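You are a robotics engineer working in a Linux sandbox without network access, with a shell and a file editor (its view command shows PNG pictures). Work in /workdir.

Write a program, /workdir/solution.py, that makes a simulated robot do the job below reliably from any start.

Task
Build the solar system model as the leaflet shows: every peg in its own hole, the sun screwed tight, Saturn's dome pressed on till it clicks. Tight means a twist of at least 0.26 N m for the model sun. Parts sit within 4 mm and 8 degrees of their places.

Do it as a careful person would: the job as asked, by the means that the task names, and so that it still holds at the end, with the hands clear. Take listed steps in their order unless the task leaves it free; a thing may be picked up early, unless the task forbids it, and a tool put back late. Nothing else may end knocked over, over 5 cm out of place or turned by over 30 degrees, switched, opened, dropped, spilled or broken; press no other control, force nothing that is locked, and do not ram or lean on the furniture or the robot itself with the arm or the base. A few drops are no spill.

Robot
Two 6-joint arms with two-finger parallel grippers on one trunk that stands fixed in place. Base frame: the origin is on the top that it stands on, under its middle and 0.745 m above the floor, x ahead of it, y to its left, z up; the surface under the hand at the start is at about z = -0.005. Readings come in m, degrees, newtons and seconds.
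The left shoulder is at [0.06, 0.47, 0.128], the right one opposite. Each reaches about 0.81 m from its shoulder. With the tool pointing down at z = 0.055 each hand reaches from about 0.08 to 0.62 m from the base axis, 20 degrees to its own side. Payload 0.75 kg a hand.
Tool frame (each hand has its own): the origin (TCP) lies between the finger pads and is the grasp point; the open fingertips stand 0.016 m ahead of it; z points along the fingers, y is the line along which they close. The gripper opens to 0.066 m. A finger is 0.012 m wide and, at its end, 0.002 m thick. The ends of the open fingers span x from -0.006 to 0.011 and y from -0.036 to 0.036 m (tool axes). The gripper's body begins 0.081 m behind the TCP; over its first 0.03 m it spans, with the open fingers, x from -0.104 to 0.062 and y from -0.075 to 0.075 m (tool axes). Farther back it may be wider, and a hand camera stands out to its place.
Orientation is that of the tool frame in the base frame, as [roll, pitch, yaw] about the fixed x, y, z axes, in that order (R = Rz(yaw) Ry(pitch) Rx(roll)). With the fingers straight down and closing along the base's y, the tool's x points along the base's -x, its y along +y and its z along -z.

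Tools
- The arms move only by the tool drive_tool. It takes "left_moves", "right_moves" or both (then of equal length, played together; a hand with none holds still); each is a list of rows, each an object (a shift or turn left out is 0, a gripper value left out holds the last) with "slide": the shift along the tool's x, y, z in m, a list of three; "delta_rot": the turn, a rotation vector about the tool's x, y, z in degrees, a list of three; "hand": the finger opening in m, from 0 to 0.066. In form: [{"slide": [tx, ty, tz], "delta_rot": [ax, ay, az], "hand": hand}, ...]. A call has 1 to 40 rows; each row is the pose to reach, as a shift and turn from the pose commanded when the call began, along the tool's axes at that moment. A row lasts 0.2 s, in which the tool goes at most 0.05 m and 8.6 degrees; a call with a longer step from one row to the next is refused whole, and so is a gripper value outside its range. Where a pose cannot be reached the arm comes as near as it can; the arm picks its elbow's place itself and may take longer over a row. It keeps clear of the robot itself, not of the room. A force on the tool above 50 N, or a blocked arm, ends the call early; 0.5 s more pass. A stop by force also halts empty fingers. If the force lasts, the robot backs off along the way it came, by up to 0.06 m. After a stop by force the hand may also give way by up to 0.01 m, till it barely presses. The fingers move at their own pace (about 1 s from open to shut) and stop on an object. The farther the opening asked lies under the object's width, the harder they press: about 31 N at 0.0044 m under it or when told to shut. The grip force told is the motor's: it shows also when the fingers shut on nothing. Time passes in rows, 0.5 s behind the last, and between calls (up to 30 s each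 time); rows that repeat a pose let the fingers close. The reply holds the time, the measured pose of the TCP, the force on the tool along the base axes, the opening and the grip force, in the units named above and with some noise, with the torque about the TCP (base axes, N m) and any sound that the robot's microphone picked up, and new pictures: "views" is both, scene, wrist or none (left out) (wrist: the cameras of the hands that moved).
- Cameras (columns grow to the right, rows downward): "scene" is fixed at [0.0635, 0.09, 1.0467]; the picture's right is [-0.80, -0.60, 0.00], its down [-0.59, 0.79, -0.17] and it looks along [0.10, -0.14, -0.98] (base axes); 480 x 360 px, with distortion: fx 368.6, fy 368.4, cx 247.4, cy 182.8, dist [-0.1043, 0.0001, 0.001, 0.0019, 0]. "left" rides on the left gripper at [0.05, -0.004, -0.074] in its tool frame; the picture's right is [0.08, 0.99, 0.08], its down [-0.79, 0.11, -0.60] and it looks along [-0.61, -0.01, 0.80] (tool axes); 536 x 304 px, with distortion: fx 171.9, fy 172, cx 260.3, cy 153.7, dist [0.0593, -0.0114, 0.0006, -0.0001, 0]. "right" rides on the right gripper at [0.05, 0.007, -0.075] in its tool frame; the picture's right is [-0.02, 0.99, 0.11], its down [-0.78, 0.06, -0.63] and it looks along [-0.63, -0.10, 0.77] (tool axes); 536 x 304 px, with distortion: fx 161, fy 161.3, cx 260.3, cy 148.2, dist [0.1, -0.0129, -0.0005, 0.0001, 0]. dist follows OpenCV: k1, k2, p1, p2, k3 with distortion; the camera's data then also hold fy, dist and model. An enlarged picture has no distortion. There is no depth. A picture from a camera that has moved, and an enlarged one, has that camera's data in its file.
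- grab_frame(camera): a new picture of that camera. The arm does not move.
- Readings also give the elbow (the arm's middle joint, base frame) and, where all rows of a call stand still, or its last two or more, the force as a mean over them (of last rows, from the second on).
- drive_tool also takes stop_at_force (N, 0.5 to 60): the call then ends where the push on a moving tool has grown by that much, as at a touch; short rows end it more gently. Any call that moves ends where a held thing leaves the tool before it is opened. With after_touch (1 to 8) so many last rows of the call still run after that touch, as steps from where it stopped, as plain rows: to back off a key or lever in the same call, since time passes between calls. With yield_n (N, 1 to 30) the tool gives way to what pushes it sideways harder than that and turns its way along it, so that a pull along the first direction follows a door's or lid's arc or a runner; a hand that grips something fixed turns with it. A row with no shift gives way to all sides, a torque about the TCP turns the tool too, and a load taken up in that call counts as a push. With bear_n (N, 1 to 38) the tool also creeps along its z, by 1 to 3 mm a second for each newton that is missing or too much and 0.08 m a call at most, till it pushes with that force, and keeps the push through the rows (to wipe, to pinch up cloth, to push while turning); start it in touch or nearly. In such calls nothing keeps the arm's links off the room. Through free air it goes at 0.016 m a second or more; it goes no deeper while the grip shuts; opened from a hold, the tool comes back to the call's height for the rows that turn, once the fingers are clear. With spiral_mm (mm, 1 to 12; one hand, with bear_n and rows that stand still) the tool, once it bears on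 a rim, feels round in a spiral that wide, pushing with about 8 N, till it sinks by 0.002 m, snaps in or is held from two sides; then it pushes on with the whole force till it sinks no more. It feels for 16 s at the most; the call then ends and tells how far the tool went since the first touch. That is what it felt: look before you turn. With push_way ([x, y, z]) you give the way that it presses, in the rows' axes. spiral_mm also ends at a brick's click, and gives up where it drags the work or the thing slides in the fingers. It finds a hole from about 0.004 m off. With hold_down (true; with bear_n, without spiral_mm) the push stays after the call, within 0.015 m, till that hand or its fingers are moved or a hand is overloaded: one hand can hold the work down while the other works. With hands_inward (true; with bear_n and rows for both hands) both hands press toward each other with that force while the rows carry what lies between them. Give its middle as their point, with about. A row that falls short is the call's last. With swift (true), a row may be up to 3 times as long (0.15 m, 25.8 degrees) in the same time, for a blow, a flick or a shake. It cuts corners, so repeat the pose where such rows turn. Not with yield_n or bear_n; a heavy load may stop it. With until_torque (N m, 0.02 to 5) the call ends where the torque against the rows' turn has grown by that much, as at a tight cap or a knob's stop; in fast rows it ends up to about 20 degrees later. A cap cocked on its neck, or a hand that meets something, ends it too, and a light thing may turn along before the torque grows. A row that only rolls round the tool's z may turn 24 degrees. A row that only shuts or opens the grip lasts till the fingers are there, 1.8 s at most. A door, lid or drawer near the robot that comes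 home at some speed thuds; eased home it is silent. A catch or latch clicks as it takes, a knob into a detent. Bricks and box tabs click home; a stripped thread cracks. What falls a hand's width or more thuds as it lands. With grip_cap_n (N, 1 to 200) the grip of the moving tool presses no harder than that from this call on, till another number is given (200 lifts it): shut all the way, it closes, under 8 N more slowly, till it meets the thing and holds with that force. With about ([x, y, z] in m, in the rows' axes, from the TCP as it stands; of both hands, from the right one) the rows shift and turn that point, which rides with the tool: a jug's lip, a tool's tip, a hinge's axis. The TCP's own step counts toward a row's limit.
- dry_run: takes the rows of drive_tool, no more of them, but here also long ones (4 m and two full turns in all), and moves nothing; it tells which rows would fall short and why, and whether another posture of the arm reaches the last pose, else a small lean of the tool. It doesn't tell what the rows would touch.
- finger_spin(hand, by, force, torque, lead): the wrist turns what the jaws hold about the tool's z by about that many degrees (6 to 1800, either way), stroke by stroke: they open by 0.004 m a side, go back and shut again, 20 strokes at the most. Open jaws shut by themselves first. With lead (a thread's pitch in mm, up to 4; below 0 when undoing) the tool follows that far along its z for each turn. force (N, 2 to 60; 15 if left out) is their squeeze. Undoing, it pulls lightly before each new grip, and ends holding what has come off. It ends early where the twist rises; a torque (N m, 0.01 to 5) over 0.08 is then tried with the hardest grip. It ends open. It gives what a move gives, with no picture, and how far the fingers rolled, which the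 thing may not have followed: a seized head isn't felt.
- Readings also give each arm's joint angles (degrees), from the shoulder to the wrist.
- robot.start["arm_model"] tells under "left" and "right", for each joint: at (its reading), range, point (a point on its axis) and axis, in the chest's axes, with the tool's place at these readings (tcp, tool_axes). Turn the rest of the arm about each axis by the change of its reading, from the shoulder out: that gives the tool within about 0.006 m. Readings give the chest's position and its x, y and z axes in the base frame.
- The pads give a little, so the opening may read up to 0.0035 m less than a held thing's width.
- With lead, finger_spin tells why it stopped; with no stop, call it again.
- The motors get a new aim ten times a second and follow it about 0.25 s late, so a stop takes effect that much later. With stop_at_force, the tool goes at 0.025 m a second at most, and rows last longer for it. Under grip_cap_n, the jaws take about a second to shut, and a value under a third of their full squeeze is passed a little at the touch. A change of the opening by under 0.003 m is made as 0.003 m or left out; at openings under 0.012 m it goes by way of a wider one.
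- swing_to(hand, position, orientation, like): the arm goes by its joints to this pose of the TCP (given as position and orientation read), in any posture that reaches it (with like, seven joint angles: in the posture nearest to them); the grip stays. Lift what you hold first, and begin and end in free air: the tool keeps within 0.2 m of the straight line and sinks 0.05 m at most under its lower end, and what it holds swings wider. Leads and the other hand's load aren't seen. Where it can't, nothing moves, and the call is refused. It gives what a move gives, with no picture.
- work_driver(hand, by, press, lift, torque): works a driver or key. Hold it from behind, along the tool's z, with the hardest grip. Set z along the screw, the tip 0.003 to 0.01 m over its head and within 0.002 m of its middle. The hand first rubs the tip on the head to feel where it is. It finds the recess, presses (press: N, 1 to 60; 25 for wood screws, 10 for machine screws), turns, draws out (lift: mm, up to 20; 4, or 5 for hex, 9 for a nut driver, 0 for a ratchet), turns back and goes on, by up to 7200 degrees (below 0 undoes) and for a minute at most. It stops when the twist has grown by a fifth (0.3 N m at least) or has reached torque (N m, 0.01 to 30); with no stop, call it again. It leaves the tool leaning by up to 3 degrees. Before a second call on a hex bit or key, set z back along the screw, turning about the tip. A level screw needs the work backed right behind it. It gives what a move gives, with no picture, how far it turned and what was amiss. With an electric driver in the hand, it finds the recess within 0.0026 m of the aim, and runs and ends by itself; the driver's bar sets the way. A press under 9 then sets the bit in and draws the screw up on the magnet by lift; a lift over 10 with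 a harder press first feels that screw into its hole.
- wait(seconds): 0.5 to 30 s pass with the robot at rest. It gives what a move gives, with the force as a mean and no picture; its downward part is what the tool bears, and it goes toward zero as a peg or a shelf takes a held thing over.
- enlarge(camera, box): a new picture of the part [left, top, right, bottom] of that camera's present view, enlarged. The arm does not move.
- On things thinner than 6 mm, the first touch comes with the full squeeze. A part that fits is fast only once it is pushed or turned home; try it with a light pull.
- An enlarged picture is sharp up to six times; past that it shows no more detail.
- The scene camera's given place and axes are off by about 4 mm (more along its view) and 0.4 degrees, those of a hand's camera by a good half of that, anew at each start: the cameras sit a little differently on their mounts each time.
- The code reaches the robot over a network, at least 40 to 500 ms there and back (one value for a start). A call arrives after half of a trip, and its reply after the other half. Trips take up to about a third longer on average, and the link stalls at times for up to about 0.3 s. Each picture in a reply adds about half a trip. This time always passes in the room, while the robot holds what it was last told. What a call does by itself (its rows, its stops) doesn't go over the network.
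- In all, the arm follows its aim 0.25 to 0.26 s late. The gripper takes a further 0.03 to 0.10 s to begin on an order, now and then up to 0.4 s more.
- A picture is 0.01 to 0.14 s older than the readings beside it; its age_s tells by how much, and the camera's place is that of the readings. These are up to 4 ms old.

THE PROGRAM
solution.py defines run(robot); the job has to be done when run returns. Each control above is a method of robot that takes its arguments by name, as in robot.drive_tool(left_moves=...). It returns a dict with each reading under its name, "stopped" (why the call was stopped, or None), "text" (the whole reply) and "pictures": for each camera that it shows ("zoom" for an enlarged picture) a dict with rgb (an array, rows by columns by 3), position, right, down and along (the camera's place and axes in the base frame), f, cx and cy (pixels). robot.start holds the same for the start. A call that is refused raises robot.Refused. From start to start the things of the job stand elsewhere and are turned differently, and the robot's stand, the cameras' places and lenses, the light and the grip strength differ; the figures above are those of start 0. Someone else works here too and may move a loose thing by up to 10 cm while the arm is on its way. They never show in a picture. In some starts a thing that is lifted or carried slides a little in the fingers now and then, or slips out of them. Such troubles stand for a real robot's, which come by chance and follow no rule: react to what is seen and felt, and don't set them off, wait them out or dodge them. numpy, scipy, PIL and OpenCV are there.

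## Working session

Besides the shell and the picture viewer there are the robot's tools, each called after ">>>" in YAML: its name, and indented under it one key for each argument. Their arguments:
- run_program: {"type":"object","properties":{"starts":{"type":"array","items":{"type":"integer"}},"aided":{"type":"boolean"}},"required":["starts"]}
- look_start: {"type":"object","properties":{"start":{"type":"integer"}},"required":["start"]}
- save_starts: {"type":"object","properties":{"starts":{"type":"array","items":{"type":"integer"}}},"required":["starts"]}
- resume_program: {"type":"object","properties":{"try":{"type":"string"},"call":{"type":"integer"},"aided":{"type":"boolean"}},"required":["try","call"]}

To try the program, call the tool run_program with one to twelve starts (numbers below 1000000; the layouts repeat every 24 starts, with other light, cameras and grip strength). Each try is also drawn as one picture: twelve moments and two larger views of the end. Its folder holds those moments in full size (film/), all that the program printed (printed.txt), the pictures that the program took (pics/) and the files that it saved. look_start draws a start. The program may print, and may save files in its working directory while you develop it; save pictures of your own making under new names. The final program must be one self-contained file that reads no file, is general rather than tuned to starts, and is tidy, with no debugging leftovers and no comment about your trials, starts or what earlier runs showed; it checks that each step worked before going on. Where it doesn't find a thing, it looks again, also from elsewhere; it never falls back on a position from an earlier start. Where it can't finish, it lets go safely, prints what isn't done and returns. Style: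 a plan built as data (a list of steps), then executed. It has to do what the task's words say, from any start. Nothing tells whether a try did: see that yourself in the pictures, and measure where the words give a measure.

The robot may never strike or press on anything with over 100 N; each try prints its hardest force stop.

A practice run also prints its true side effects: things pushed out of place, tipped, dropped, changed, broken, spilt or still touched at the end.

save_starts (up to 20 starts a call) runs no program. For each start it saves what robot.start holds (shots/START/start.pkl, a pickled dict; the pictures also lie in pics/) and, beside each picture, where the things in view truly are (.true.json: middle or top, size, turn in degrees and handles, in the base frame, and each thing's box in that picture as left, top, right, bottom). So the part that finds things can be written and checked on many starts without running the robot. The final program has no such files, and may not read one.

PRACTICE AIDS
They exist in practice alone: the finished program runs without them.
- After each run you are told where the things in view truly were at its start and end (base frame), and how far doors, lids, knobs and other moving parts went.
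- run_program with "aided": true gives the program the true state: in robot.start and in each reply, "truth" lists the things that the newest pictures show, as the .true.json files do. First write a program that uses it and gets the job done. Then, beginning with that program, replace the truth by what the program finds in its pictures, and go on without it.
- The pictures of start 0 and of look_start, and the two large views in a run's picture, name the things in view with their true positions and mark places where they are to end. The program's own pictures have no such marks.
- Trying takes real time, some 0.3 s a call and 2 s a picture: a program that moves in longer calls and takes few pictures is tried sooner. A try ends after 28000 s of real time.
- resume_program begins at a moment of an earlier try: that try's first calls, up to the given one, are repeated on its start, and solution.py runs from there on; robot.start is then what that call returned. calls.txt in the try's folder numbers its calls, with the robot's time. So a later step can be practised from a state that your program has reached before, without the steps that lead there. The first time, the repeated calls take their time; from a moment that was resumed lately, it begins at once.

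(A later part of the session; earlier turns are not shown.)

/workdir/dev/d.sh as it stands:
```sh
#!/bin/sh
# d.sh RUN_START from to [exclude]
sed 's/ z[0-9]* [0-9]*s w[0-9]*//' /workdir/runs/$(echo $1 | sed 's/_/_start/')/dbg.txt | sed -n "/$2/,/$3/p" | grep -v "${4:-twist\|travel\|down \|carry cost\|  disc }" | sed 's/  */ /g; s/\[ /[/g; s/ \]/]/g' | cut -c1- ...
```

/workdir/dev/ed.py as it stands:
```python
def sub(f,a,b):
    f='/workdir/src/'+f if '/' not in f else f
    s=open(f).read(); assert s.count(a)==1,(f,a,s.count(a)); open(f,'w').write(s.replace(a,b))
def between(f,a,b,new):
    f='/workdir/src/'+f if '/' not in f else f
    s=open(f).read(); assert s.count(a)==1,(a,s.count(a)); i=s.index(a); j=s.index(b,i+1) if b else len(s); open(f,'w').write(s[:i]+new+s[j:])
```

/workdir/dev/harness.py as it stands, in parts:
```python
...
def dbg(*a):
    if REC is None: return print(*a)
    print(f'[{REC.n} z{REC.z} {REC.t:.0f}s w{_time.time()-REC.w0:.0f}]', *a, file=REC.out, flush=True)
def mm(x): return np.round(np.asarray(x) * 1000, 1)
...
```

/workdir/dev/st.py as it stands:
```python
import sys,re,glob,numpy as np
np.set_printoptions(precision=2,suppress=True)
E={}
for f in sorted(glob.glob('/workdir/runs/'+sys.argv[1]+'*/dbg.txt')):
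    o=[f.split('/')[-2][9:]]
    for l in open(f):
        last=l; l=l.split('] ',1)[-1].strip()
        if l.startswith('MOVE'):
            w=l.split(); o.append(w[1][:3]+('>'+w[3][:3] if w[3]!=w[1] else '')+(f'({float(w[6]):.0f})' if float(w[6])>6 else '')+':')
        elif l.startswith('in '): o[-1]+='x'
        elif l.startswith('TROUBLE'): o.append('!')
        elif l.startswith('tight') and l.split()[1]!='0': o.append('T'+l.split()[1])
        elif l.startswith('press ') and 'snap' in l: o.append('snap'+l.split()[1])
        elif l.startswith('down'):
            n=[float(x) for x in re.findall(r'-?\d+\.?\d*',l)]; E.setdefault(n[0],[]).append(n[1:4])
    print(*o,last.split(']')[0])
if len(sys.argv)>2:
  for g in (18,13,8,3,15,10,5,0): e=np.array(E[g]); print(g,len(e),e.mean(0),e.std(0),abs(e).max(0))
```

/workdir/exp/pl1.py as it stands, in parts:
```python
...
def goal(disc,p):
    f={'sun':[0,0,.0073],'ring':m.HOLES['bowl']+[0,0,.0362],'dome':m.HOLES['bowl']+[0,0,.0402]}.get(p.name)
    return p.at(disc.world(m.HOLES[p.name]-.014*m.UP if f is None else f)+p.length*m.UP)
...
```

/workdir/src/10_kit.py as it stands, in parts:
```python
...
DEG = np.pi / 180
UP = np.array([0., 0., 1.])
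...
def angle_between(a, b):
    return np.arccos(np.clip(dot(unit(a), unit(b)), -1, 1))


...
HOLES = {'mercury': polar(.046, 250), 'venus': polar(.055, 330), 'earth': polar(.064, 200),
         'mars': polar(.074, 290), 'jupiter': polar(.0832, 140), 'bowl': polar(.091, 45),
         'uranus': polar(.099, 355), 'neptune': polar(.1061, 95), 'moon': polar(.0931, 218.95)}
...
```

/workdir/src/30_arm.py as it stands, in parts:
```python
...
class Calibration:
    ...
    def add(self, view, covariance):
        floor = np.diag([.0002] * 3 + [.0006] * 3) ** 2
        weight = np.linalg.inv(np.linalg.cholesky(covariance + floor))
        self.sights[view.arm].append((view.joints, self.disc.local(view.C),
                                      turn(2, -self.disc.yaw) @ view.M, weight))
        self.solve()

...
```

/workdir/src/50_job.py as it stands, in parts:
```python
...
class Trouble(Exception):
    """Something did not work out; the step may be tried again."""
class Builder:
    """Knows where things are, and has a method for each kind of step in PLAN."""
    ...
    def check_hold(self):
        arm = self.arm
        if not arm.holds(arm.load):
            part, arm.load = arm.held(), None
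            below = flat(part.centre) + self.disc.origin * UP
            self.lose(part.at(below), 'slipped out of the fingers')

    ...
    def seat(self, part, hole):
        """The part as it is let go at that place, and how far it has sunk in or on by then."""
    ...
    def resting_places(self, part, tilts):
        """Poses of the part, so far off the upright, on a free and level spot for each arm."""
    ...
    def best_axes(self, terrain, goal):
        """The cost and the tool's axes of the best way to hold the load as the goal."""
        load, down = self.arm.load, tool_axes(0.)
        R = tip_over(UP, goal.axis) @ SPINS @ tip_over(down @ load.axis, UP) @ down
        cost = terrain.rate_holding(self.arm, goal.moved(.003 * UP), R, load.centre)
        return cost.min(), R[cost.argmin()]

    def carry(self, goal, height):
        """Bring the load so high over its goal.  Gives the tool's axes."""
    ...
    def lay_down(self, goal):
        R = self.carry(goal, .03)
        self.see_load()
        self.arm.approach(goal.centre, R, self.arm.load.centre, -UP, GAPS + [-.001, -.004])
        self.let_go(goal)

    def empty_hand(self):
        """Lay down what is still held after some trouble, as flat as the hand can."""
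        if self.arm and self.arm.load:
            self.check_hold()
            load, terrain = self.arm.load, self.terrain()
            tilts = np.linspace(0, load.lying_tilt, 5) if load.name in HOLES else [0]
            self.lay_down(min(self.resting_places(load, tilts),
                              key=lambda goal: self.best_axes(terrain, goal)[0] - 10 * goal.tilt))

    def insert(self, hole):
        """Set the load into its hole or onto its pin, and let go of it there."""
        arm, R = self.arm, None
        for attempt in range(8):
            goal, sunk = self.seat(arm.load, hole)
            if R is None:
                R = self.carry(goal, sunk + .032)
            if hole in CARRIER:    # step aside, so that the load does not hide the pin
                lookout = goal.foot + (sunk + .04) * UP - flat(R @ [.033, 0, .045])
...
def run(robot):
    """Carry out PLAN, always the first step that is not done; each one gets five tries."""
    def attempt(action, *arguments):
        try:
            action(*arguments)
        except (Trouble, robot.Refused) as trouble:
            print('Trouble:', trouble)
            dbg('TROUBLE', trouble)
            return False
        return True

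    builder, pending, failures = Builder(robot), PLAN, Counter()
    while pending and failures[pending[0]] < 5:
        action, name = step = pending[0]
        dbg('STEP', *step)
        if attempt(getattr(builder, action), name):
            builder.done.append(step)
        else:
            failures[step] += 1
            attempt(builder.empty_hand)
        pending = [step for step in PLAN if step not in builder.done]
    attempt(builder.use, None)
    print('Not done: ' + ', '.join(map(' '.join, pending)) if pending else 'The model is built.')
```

```bash
cd /workdir && cat > /tmp/e.py <<'E'
from ed import *
f='50_job.py'
between(f,'''    def empty_hand(self):''','''    def insert''','''    def empty_hand(self):
        """Lay down what is still held after some trouble, as nearly at rest as the hand can."""
        if self.arm is None or self.arm.load is None:
            return
        self.check_hold()
        load, terrain = self.arm.load, self.terrain()
        at_rest = load.lying_tilt if load.name in HOLES else 0.

        def cost(goal):
            return self.best_axes(terrain, goal)[0] + 10 * abs(goal.tilt - at_rest)

        tilts = np.linspace(at_rest, angle_between(load.axis, -UP), 5)
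        self.lay_down(min(self.resting_places(load, tilts), key=cost))

''')
sub(f,'''        R = self.carry(goal, .03)
''','''        dbg('LAY', goal.name, mm(goal.centre), round(goal.tilt / DEG))
        R = self.carry(goal, .03)
''')
sub(f,'''        if attempt(getattr(builder, action), name):
            builder.done.append(step)
        else:
            failures[step] += 1
            attempt(builder.empty_hand)
''','''        if attempt(builder.empty_hand) and attempt(getattr(builder, action), name):
            builder.done.append(step)
        else:
            failures[step] += 1
''')
sub(f,'''    attempt(builder.use, None)
''','''    attempt(builder.empty_hand)
    attempt(builder.use, None)
''')
E
PYTHONPATH=dev python3 /tmp/e.py && cat > dev/inject.py <<'E'

_ins, _hit = Builder.insert, set()
def _faulty(b, hole):
    n = b.arm.load.name
    pick = [('sun', 'mercury', 'earth', 'ring'), ('venus', 'moon', 'jupiter', 'dome'), ('sun', 'mars', 'neptune', 'bowl')][int(abs(b.board.origin[0]) * 1e5) % 3]
    if n in pick and n not in _hit:
        _hit.add(n); b.carry(b.seat(b.arm.load, hole)[0], .045)
        raise Trouble('INJECTED ' + n)
    return _ins(b, hole)
Builder.insert = _faulty
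E
sh dev/mk.sh dev/inject.py
```

```text
(no output)
```

>>> run_program:
  starts: [1,4,9,14,19,22]
  aided: true

```text
start 1: the program ran to its end; ended at 1438 s after 1087 calls; force stops 0; side effects: none; picture: runs/024_start1/film.png
truly, at the start (base frame, m): model mercury middle [0.134, -0.288, 0.016], turned -13.0 degrees; model venus middle [0.435, 0.228, -0.001], turned 86.0 degrees; model earth middle [0.108, -0.087, 0.019], turned -102.0 degrees; model mars middle [0.317, 0.333, 0.017], turned -170.0 degrees; model jupiter middle [0.238, 0.276, 0.031], turned 153.0 degrees; saturn bowl middle [0.354, -0.188, 0.025], turned 124.0 degrees; model uranus middle [0.104, 0.006, 0.021], turned -32.0 degrees; model neptune middle [0.3, 0.194, 0.026], turned 148.0 degrees; model moon middle [0.184, 0.272, 0.021], turned 129.0 degrees; saturn ring middle [0.32, -0.261, 0.01], turned 110.0 degrees; model sun middle [0.424, -0.179, 0.018], turned 90.0 degrees; saturn dome middle [0.398, -0.253, 0.02], turned -85.0 degrees; orbit disc middle [0.301, -0.012, 0.012], turned -85.0 degrees; cream work board middle [0.301, -0.012, 0.004], turned -85.0 degrees; solar system leaflet middle [0.565, -0.04, 0.124], turned -84.0 degrees; pink t-shirt middle [0.376, -0.482, 0.023], its own corners (two of the hem, then the upper outer ends) [[0.388, -0.56, -0.007], [0.373, -0.489, -0.007], [0.47, -0.423, -0.007], [0.305, -0.544, -0.007]], the middle of its top edge [0.391, -0.396, -0.003], 20% lying open
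truly, at the end (base frame, m): model mercury middle [0.263, -0.005, 0.026], turned 27.0 degrees; model venus middle [0.28, -0.062, 0.028], turned 64.0 degrees; model earth middle [0.28, 0.037, 0.029], turned -65.0 degrees; model mars middle [0.241, -0.044, 0.027], turned 153.0 degrees; model jupiter middle [0.349, 0.045, 0.036], turned -3.0 degrees; saturn bowl middle [0.367, -0.072, 0.03], turned 60.0 degrees; model uranus middle [0.301, -0.108, 0.031], turned -97.0 degrees; model neptune middle [0.4, -0.002, 0.031], turned 135.0 degrees; model moon middle [0.245, 0.047, 0.025], turned -128.0 degrees; saturn ring middle [0.367, -0.072, 0.05], turned 60.0 degrees; model sun middle [0.303, -0.017, 0.044], turned -39.0 degrees; saturn dome middle [0.367, -0.072, 0.062], turned 153.0 degrees; pink t-shirt middle [0.376, -0.482, 0.023], its own corners (two of the hem, then the upper outer ends) [[0.388, -0.56, -0.007], [0.373, -0.489, -0.007], [0.47, -0.423, -0.007], [0.305, -0.544, -0.007]], the middle of its top edge [0.391, -0.396, -0.003], 20% lying open
Trouble: INJECTED sun
Trouble: INJECTED mars
Trouble: INJECTED neptune
Trouble: INJECTED bowl
The model is built.

start 4: the program ran to its end; ended at 1368 s after 1051 calls; force stops 0; side effects: none; picture: runs/024_start4/film.png
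truly, at the start (base frame, m): model mercury middle [0.161, -0.286, 0.023], turned 160.0 degrees; model venus middle [0.343, 0.202, 0.031], turned -51.0 degrees; model earth middle [0.173, -0.219, 0.026], turned 177.0 degrees; model mars middle [0.295, 0.3, 0.024], turned -174.0 degrees; model jupiter middle [0.307, -0.209, 0.039], turned 28.0 degrees; saturn bowl middle [0.449, 0.154, 0.033], turned -48.0 degrees; model uranus middle [0.129, 0.024, 0.029], turned -75.0 degrees; model neptune middle [0.454, 0.224, 0.034], turned 54.0 degrees; model moon middle [0.203, 0.197, 0.028], turned 173.0 degrees; saturn ring middle [0.303, -0.303, 0.017], turned 73.0 degrees; model sun middle [0.372, -0.249, 0.033], turned 160.0 degrees; saturn dome middle [0.385, -0.306, 0.027], turned -92.0 degrees; orbit disc middle [0.316, -0.045, 0.019], turned -92.0 degrees; cream work board middle [0.316, -0.045, 0.01], turned -92.0 degrees; solar system leaflet middle [0.586, -0.029, 0.131], turned -92.0 degrees; pink t-shirt middle [0.332, -0.52, 0.03], its own corners (two of the hem, then the upper outer ends) [[0.334, -0.6, -0.001], [0.328, -0.527, -0.001], [0.432, -0.474, -0.001], [0.254, -0.573, -0.001]], the middle of its top edge [0.357, -0.437, 0.003], 20% lying open
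truly, at the end (base frame, m): model mercury middle [0.273, -0.031, 0.034], turned -38.0 degrees; model venus middle [0.286, -0.093, 0.036], turned -114.0 degrees; model earth middle [0.296, 0.011, 0.037], turned 21.0 degrees; model mars middle [0.247, -0.069, 0.035], turned -80.0 degrees; model jupiter middle [0.368, 0.011, 0.044], turned 136.0 degrees; saturn bowl middle [0.374, -0.112, 0.038], turned -131.0 degrees; model uranus middle [0.302, -0.142, 0.039], turned -78.0 degrees; model neptune middle [0.416, -0.043, 0.039], turned 64.0 degrees; model moon middle [0.261, 0.024, 0.033], turned -24.0 degrees; saturn ring middle [0.374, -0.112, 0.059], turned 25.0 degrees; model sun middle [0.314, -0.048, 0.052], turned 52.0 degrees; saturn dome middle [0.374, -0.112, 0.071], turned 166.0 degrees; pink t-shirt middle [0.332, -0.52, 0.03], its own corners (two of the hem, then the upper outer ends) [[0.334, -0.6, -0.001], [0.328, -0.527, -0.001], [0.432, -0.474, -0.001], [0.254, -0.573, -0.001]], the middle of its top edge [0.357, -0.437, 0.003], 20% lying open
Trouble: INJECTED venus
Trouble: INJECTED moon
Trouble: INJECTED jupiter
Trouble: INJECTED dome
The model is built.

start 9: the program ran to its end; ended at 1525 s after 1044 calls; force stops 0; side effects: none; picture: runs/024_start9/film.png
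truly, at the start (base frame, m): model mercury middle [0.205, -0.249, 0.023], turned 103.0 degrees; model venus middle [0.286, 0.186, 0.025], turned -97.0 degrees; model earth middle [0.167, -0.284, 0.02], turned -55.0 degrees; model mars middle [0.388, 0.153, 0.024], turned 107.0 degrees; model jupiter middle [0.255, 0.124, 0.033], turned -126.0 degrees; saturn bowl middle [0.297, -0.187, 0.027], turned -66.0 degrees; model uranus middle [0.165, 0.117, 0.028], turned -112.0 degrees; model neptune middle [0.357, 0.178, 0.028], turned -113.0 degrees; model moon middle [0.156, 0.277, 0.001], turned -2.0 degrees; saturn ring middle [0.311, -0.284, 0.011], turned 77.0 degrees; model sun middle [0.431, -0.199, 0.019], turned 0.0 degrees; saturn dome middle [0.391, -0.276, 0.021], turned -85.0 degrees; pink t-shirt middle [0.366, -0.496, 0.024], its own corners (two of the hem, then the upper outer ends) [[0.378, -0.575, -0.006], [0.363, -0.504, -0.007], [0.459, -0.438, -0.007], [0.295, -0.558, -0.007]], the middle of its top edge [0.38, -0.411, -0.003], 20% lying open; orbit disc middle [0.291, -0.026, 0.013], turned -85.0 degrees; cream work board middle [0.291, -0.026, 0.005], turned -85.0 degrees; solar system leaflet middle [0.561, -0.018, 0.125], turned -82.0 degrees
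truly, at the end (base frame, m): model mercury middle [0.25, -0.016, 0.028], turned -72.0 degrees; model venus middle [0.27, -0.075, 0.03], turned -153.0 degrees; model earth middle [0.266, 0.028, 0.031], turned 141.0 degrees; model mars middle [0.228, -0.057, 0.029], turned 100.0 degrees; model jupiter middle [0.337, 0.038, 0.038], turned 55.0 degrees; saturn bowl middle [0.358, -0.083, 0.032], turned -65.0 degrees; model uranus middle [0.292, -0.121, 0.033], turned -87.0 degrees; model neptune middle [0.392, -0.01, 0.033], turned 161.0 degrees; model moon middle [0.23, 0.037, 0.027], turned -47.0 degrees; saturn ring middle [0.359, -0.083, 0.052], turned 30.0 degrees; model sun middle [0.292, -0.027, 0.046], turned -92.0 degrees; saturn dome middle [0.359, -0.083, 0.065], turned -155.0 degrees; pink t-shirt middle [0.366, -0.496, 0.024], its own corners (two of the hem, then the upper outer ends) [[0.378, -0.575, -0.006], [0.363, -0.504, -0.007], [0.459, -0.438, -0.007], [0.295, -0.558, -0.007]], the middle of its top edge [0.38, -0.411, -0.003], 20% lying open
Trouble: INJECTED venus
Trouble: INJECTED moon
Trouble: INJECTED jupiter
Trouble: INJECTED dome
The model is built.

start 14: the program ran to its end; ended at 1552 s after 992 calls; force stops 0; side effects: none; picture: runs/024_start14/film.png
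truly, at the start (base frame, m): model mercury middle [0.207, -0.096, 0.03], turned 138.0 degrees; model venus middle [0.192, -0.225, 0.032], turned -135.0 degrees; model earth middle [0.327, 0.307, 0.033], turned 47.0 degrees; model mars middle [0.404, 0.387, 0.025], turned -163.0 degrees; model jupiter middle [0.472, 0.298, 0.04], turned 166.0 degrees; saturn bowl middle [0.358, -0.103, 0.034], turned 169.0 degrees; model uranus middle [0.359, 0.205, 0.036], turned -91.0 degrees; model neptune middle [0.255, 0.273, 0.035], turned -2.0 degrees; model moon middle [0.144, 0.354, 0.023], turned -121.0 degrees; saturn ring middle [0.318, -0.215, 0.018], turned -75.0 degrees; model sun middle [0.459, -0.121, 0.026], turned -3.0 degrees; saturn dome middle [0.4, -0.22, 0.028], turned -93.0 degrees; orbit disc middle [0.339, 0.047, 0.02], turned -93.0 degrees; cream work board middle [0.339, 0.047, 0.011], turned -93.0 degrees; solar system leaflet middle [0.608, -0.012, 0.131], turned -94.0 degrees
truly, at the end (base frame, m): model mercury middle [0.294, 0.07, 0.035], turned -178.0 degrees; model venus middle [0.305, 0.007, 0.037], turned 99.0 degrees; model earth middle [0.318, 0.112, 0.038], turned 121.0 degrees; model mars middle [0.266, 0.032, 0.036], turned -87.0 degrees; model jupiter middle [0.392, 0.11, 0.045], turned 83.0 degrees; saturn bowl middle [0.394, -0.014, 0.039], turned 164.0 degrees; model uranus middle [0.32, -0.044, 0.04], turned -35.0 degrees; model neptune middle [0.439, 0.053, 0.04], turned 40.0 degrees; model moon middle [0.283, 0.126, 0.034], turned 159.0 degrees; saturn ring middle [0.395, -0.013, 0.06], turned -135.0 degrees; model sun middle [0.335, 0.052, 0.054], turned -18.0 degrees; saturn dome middle [0.396, -0.013, 0.073], turned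 -48.0 degrees; pink t-shirt middle [0.34, -0.429, 0.03], its own corners (two of the hem, then the upper outer ends) [[0.34, -0.508, 0.0], [0.336, -0.435, 0.0], [0.441, -0.385, 0.0], [0.26, -0.479, 0.0]], the middle of its top edge [0.368, -0.346, 0.003], 20% lying open
Trouble: INJECTED venus
Trouble: INJECTED moon
Trouble: INJECTED jupiter
Trouble: INJECTED dome
The model is built.

start 19: the program ran to its end; ended at 1586 s after 1076 calls; force stops 0; side effects: none; picture: runs/024_start19/film.png
truly, at the start (base frame, m): model mercury middle [0.11, -0.16, 0.017], turned -153.0 degrees; model venus middle [0.371, 0.227, 0.025], turned -121.0 degrees; model earth middle [0.158, -0.173, 0.026], turned 46.0 degrees; model mars middle [0.296, 0.287, 0.018], turned -167.0 degrees; model jupiter middle [0.322, 0.125, 0.033], turned -100.0 degrees; saturn bowl middle [0.339, -0.224, 0.027], turned -23.0 degrees; model uranus middle [0.192, 0.141, 0.028], turned 36.0 degrees; model neptune middle [0.474, 0.229, 0.022], turned 55.0 degrees; model moon middle [0.147, 0.303, 0.017], turned -100.0 degrees; saturn ring middle [0.273, -0.317, 0.011], turned 102.0 degrees; model sun middle [0.413, -0.244, 0.018], turned 23.0 degrees; saturn dome middle [0.354, -0.322, 0.021], turned -94.0 degrees; solar system leaflet middle [0.564, -0.092, 0.125], turned -95.0 degrees; orbit disc middle [0.294, -0.058, 0.013], turned -94.0 degrees; cream work board middle [0.294, -0.058, 0.004], turned -94.0 degrees; pink t-shirt middle [0.294, -0.534, 0.024], its own corners (two of the hem, then the upper outer ends) [[0.294, -0.613, -0.007], [0.29, -0.541, -0.007], [0.395, -0.491, -0.007], [0.214, -0.584, -0.007]], the middle of its top edge [0.322, -0.452, -0.003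], 20% lying open
truly, at the end (base frame, m): model mercury middle [0.251, -0.046, 0.028], turned 45.0 degrees; model venus middle [0.26, -0.108, 0.03], turned 24.0 degrees; model earth middle [0.275, -0.005, 0.031], turned -161.0 degrees; model mars middle [0.222, -0.083, 0.029], turned -88.0 degrees; model jupiter middle [0.347, -0.008, 0.038], turned -110.0 degrees; saturn bowl middle [0.346, -0.132, 0.032], turned -32.0 degrees; model uranus middle [0.274, -0.158, 0.033], turned 78.0 degrees; model neptune middle [0.393, -0.065, 0.033], turned 68.0 degrees; saturn ring middle [0.347, -0.132, 0.053], turned -60.0 degrees; model sun middle [0.291, -0.065, 0.046], turned -23.0 degrees; saturn dome middle [0.346, -0.132, 0.065], turned 67.0 degrees; pink t-shirt middle [0.294, -0.534, 0.024], its own corners (two of the hem, then the upper outer ends) [[0.294, -0.613, -0.007], [0.29, -0.541, -0.007], [0.395, -0.491, -0.007], [0.214, -0.584, -0.007]], the middle of its top edge [0.322, -0.452, -0.003], 20% lying open; orbit disc middle [0.291, -0.065, 0.013], turned -95.0 degrees
Trouble: INJECTED venus
Trouble: INJECTED moon
Trouble: INJECTED jupiter
Trouble: INJECTED dome
The model is built.

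start 22: the program ran to its end; ended at 1646 s after 1099 calls; force stops 0; side effects: none; picture: runs/024_start22/film.png
truly, at the start (base frame, m): model mercury middle [0.251, 0.273, 0.027], turned -38.0 degrees; model venus middle [0.296, 0.261, 0.029], turned 169.0 degrees; model earth middle [0.158, -0.073, 0.024], turned -112.0 degrees; model mars middle [0.211, -0.215, 0.028], turned -84.0 degrees; model jupiter middle [0.42, 0.211, 0.037], turned -167.0 degrees; saturn bowl middle [0.319, -0.218, 0.031], turned -71.0 degrees; model uranus middle [0.145, 0.058, 0.026], turned 74.0 degrees; model neptune middle [0.317, 0.211, 0.032], turned 35.0 degrees; model moon middle [0.153, 0.233, 0.026], turned -15.0 degrees; saturn ring middle [0.326, -0.295, 0.015], turned 103.0 degrees; model sun middle [0.408, -0.231, 0.031], turned -118.0 degrees; saturn dome middle [0.408, -0.288, 0.025], turned -85.0 degrees; orbit disc middle [0.308, -0.034, 0.016], turned -85.0 degrees; cream work board middle [0.308, -0.034, 0.008], turned -85.0 degrees; solar system leaflet middle [0.56, -0.016, 0.128], turned -86.0 degrees; pink t-shirt middle [0.38, -0.504, 0.027], its own corners (two of the hem, then the upper outer ends) [[0.392, -0.582, -0.003], [0.377, -0.511, -0.004], [0.474, -0.446, -0.004], [0.308, -0.565, -0.004]], the middle of its top edge [0.395, -0.419, 0.0], 20% lying open
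truly, at the end (base frame, m): model mercury middle [0.265, -0.025, 0.031], turned -102.0 degrees; model venus middle [0.285, -0.085, 0.034], turned -48.0 degrees; model earth middle [0.282, 0.02, 0.035], turned -95.0 degrees; model mars middle [0.243, -0.067, 0.033], turned 134.0 degrees; model jupiter middle [0.354, 0.029, 0.042], turned 126.0 degrees; saturn bowl middle [0.376, -0.094, 0.035], turned -113.0 degrees; model uranus middle [0.308, -0.133, 0.037], turned 80.0 degrees; model neptune middle [0.409, -0.02, 0.036], turned 86.0 degrees; model moon middle [0.246, 0.028, 0.031], turned 51.0 degrees; saturn ring middle [0.375, -0.094, 0.056], turned 52.0 degrees; model sun middle [0.308, -0.037, 0.05], turned -29.0 degrees; saturn dome middle [0.376, -0.094, 0.069], turned 154.0 degrees; pink t-shirt middle [0.38, -0.504, 0.027], its own corners (two of the hem, then the upper outer ends) [[0.392, -0.582, -0.003], [0.377, -0.511, -0.004], [0.474, -0.446, -0.004], [0.308, -0.565, -0.004]], the middle of its top edge [0.395, -0.419, 0.0], 20% lying open
Trouble: INJECTED venus
Trouble: there is no free way for the hand
Trouble: INJECTED moon
Trouble: INJECTED jupiter
Trouble: INJECTED dome
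The model is built.
```

```bash
cd /workdir; python3 dev/st.py 024 | head -6 | cut -c1-250; grep -h -E "thud|crack" runs/024_*/dbg.txt | cut -c1-100; sh dev/d.sh 024_22 "INJECTED venus" "STEP fit mercury" | grep -v " down " | uniq | cut -c1-170
```

```text
1 sun(8): ! sun:x T0.71 ven(12):x mer:x mar: ! mar>moo(20):x mar:x moo:x ear:x nep: ! nep:xxx ura:x jup:x bow: ! bow:x rin:x dom:x snap16 [1087 z426 1438s w1731
14 sun:x T0.62 ven: ! ven:x mer:x mar:x moo: ! moo(8):x ear:x nep:x ura:x jup: ! jup:x bow:x rin:x dom: ! dom:x snap12 [992 z390 1552s w1841
19 sun:x T0.51 ven: ! ven(8):x mer:x mar:x moo: ! moo(6):xx ear:xx nep:x ura:x jup: ! jup:x bow:x rin:x dom: ! dom:x snap12 [1076 z425 1586s w1892
22 sun:x T0.78 ven: ! ven(8): ! ven(8):x mer:x mar:x moo: ! moo(7):x ear:x nep:x ura:x jup: ! jup:x bow:x rin:xx dom: ! dom(9):x snap16 [1099 z445 1645s w1923
4 sun:x T0.68 ven: ! ven(8):x mer:x mar:x moo: ! moo(6):x ear:x nep:x ura:x jup: ! jup(8):xxx bow(8):x rin:x dom: ! dom:x snap20 [1051 z413 1368s w1729
9 sun:x T0.89 ven: ! ven(7):x mer:x mar:x moo(8): ! moo(6):x ear:x nep:x ura:x jup: ! jup:x bow:x rin:x dom: ! dom:x snap8 [1044 z411 1525s w1763
[391] TROUBLE INJECTED venus
[391] STEP fit venus
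[391] LAY venus [80. 140. 16.7] 65
[395] load [1.7 0.5 7.3] moved [-0. 0.5 -0.1] foot [-0.2 0.5 -0.1] match 0.78 0.0195
[437] found venus[84, 150, 5] t80 m0.90
[446] inspected venus [83.8 149.7 5.] [-0.9752 0.1438 0.1685] 0.92 4
[446] MOVE venus to venus left cost 7.7 direct 7.7 tilt 24 axis in tool [-0.829 0. -0.5592] [2. 0. 12.]
[449] see venus [-0.1 -0.3 0.4] foot [-0.2 -0.4 -0.1] tilt 79.6 match 0.85
[455] shut 0.0195 0.0211 [0.6, 1.0, 1.6]
[457] load [3. 0.2 12.1] moved [0.7 0.2 -0.4] foot [0.4 -0.4 -0.1] match 0.82 0.0195
[457] TROUBLE there is no free way for the hand
[457] STEP fit venus
[457] LAY venus [80. 140. 5.3] 81
[461] load [3.3 0. 11.9] moved [0.3 -0.2 -0.2] foot [0.5 -0.3 -0.5] match 0.75 0.0195
[502] found venus[80, 140, 5] t81 m0.92
[511] inspected venus [80.2 139.5 4.9] [0.9868 -0.0143 0.1616] 0.91 4
[511] MOVE venus to venus left cost 7.7 direct 7.7 tilt 25 axis in tool [-0.829 -0. -0.5592] [2. 0. 12.]
[515] see venus [-0.7 0.3 1.2] foot [-0.6 0.3 0.9] tilt 80.3 match 0.83
[521] shut 0.0195 0.0211 [0.6, -1.2, 2.2]
[523] load [1.4 0.2 11.6] moved [-0.8 0.2 -0.3] foot [-1. -0.1 0.1] match 0.78 0.0195
[528] load [1.9 -0. 12.] moved [0.6 -0.2 0.4] foot [0.4 -0.3 0.6] match 0.8 0.0195
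[538] in 0 [-0. -0. -15.] of 13.6 [0.4, 2.8, 3.1]
[543] see venus [-0.4 -0.1 -1.] foot [-0.3 -0.2 -1.] tilt 0.2 match 0.72
[543] STEP fit mercury
```

```bash
cd /workdir && python3 dev/final.py && cp -r src dev/src025 && cp solution.py dev/final025.py && grep -nE "open\(|pickle|truth|dbg|mm\(" solution.py; grep -n "print(" solution.py; tail -42 solution.py; (nohup sh -c 'for i in $(seq 1 400); do free -m | awk "/Mem/{print \$3}"; sleep 5; done > /tmp/memlog.txt' >/dev/null 2>&1 &)
```

```text
1712 lines; 0 over 100
unused def run
UNDEFINED run {'trouble'}
1697:            print('Trouble:', trouble)
1711:    print('Not done: ' + ', '.join(map(' '.join, pending)) if pending else 'The model is built.')
        for name in [name for name in self.fitted if name != 'bowl']:
            part, reaches = self.parts[name], (.003, .0015, .001)
            if name == 'dome':
                part, reaches = self.seat(part, name)[0], (.001, .001)
            near = best_views(views, part.centre, part.radius)
            seen = part.at(part.centre, part.axis).fit(near, reaches, rods=bool(part.prints))
            if seen.match < .35 or name != 'ring' and not self.sits(seen, name):
                self.lose(part, 'is out of its place')
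            self.parts[name] = seen


# Each step names a method of Builder and what it is done to, in the order of the leaflet.
PLAN = [('survey', 'table'),
        ('fit', 'sun'), ('screw', 'sun'),
        ('fit', 'venus'), ('fit', 'mercury'),
        ('fit', 'mars'), ('fit', 'moon'), ('fit', 'earth'),
        ('fit', 'neptune'), ('fit', 'uranus'), ('fit', 'jupiter'),
        ('fit', 'bowl'), ('fit', 'ring'), ('fit', 'dome'), ('click', 'dome'),
        ('review', 'model')]


def run(robot):
    """Carry out PLAN, always the first step that is not done; each one gets five tries."""
    def attempt(action, *arguments):
        try:
            action(*arguments)
        except (Trouble, robot.Refused) as trouble:
            print('Trouble:', trouble)
            return False
        return True

    builder, pending, failures = Builder(robot), PLAN, Counter()
    while pending and failures[pending[0]] < 5:
        action, name = step = pending[0]
        if attempt(builder.empty_hand) and attempt(getattr(builder, action), name):
            builder.done.append(step)
        else:
            failures[step] += 1
        pending = [step for step in PLAN if step not in builder.done]
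    attempt(builder.empty_hand)
    attempt(builder.use, None)
    print('Not done: ' + ', '.join(map(' '.join, pending)) if pending else 'The model is built.')
```

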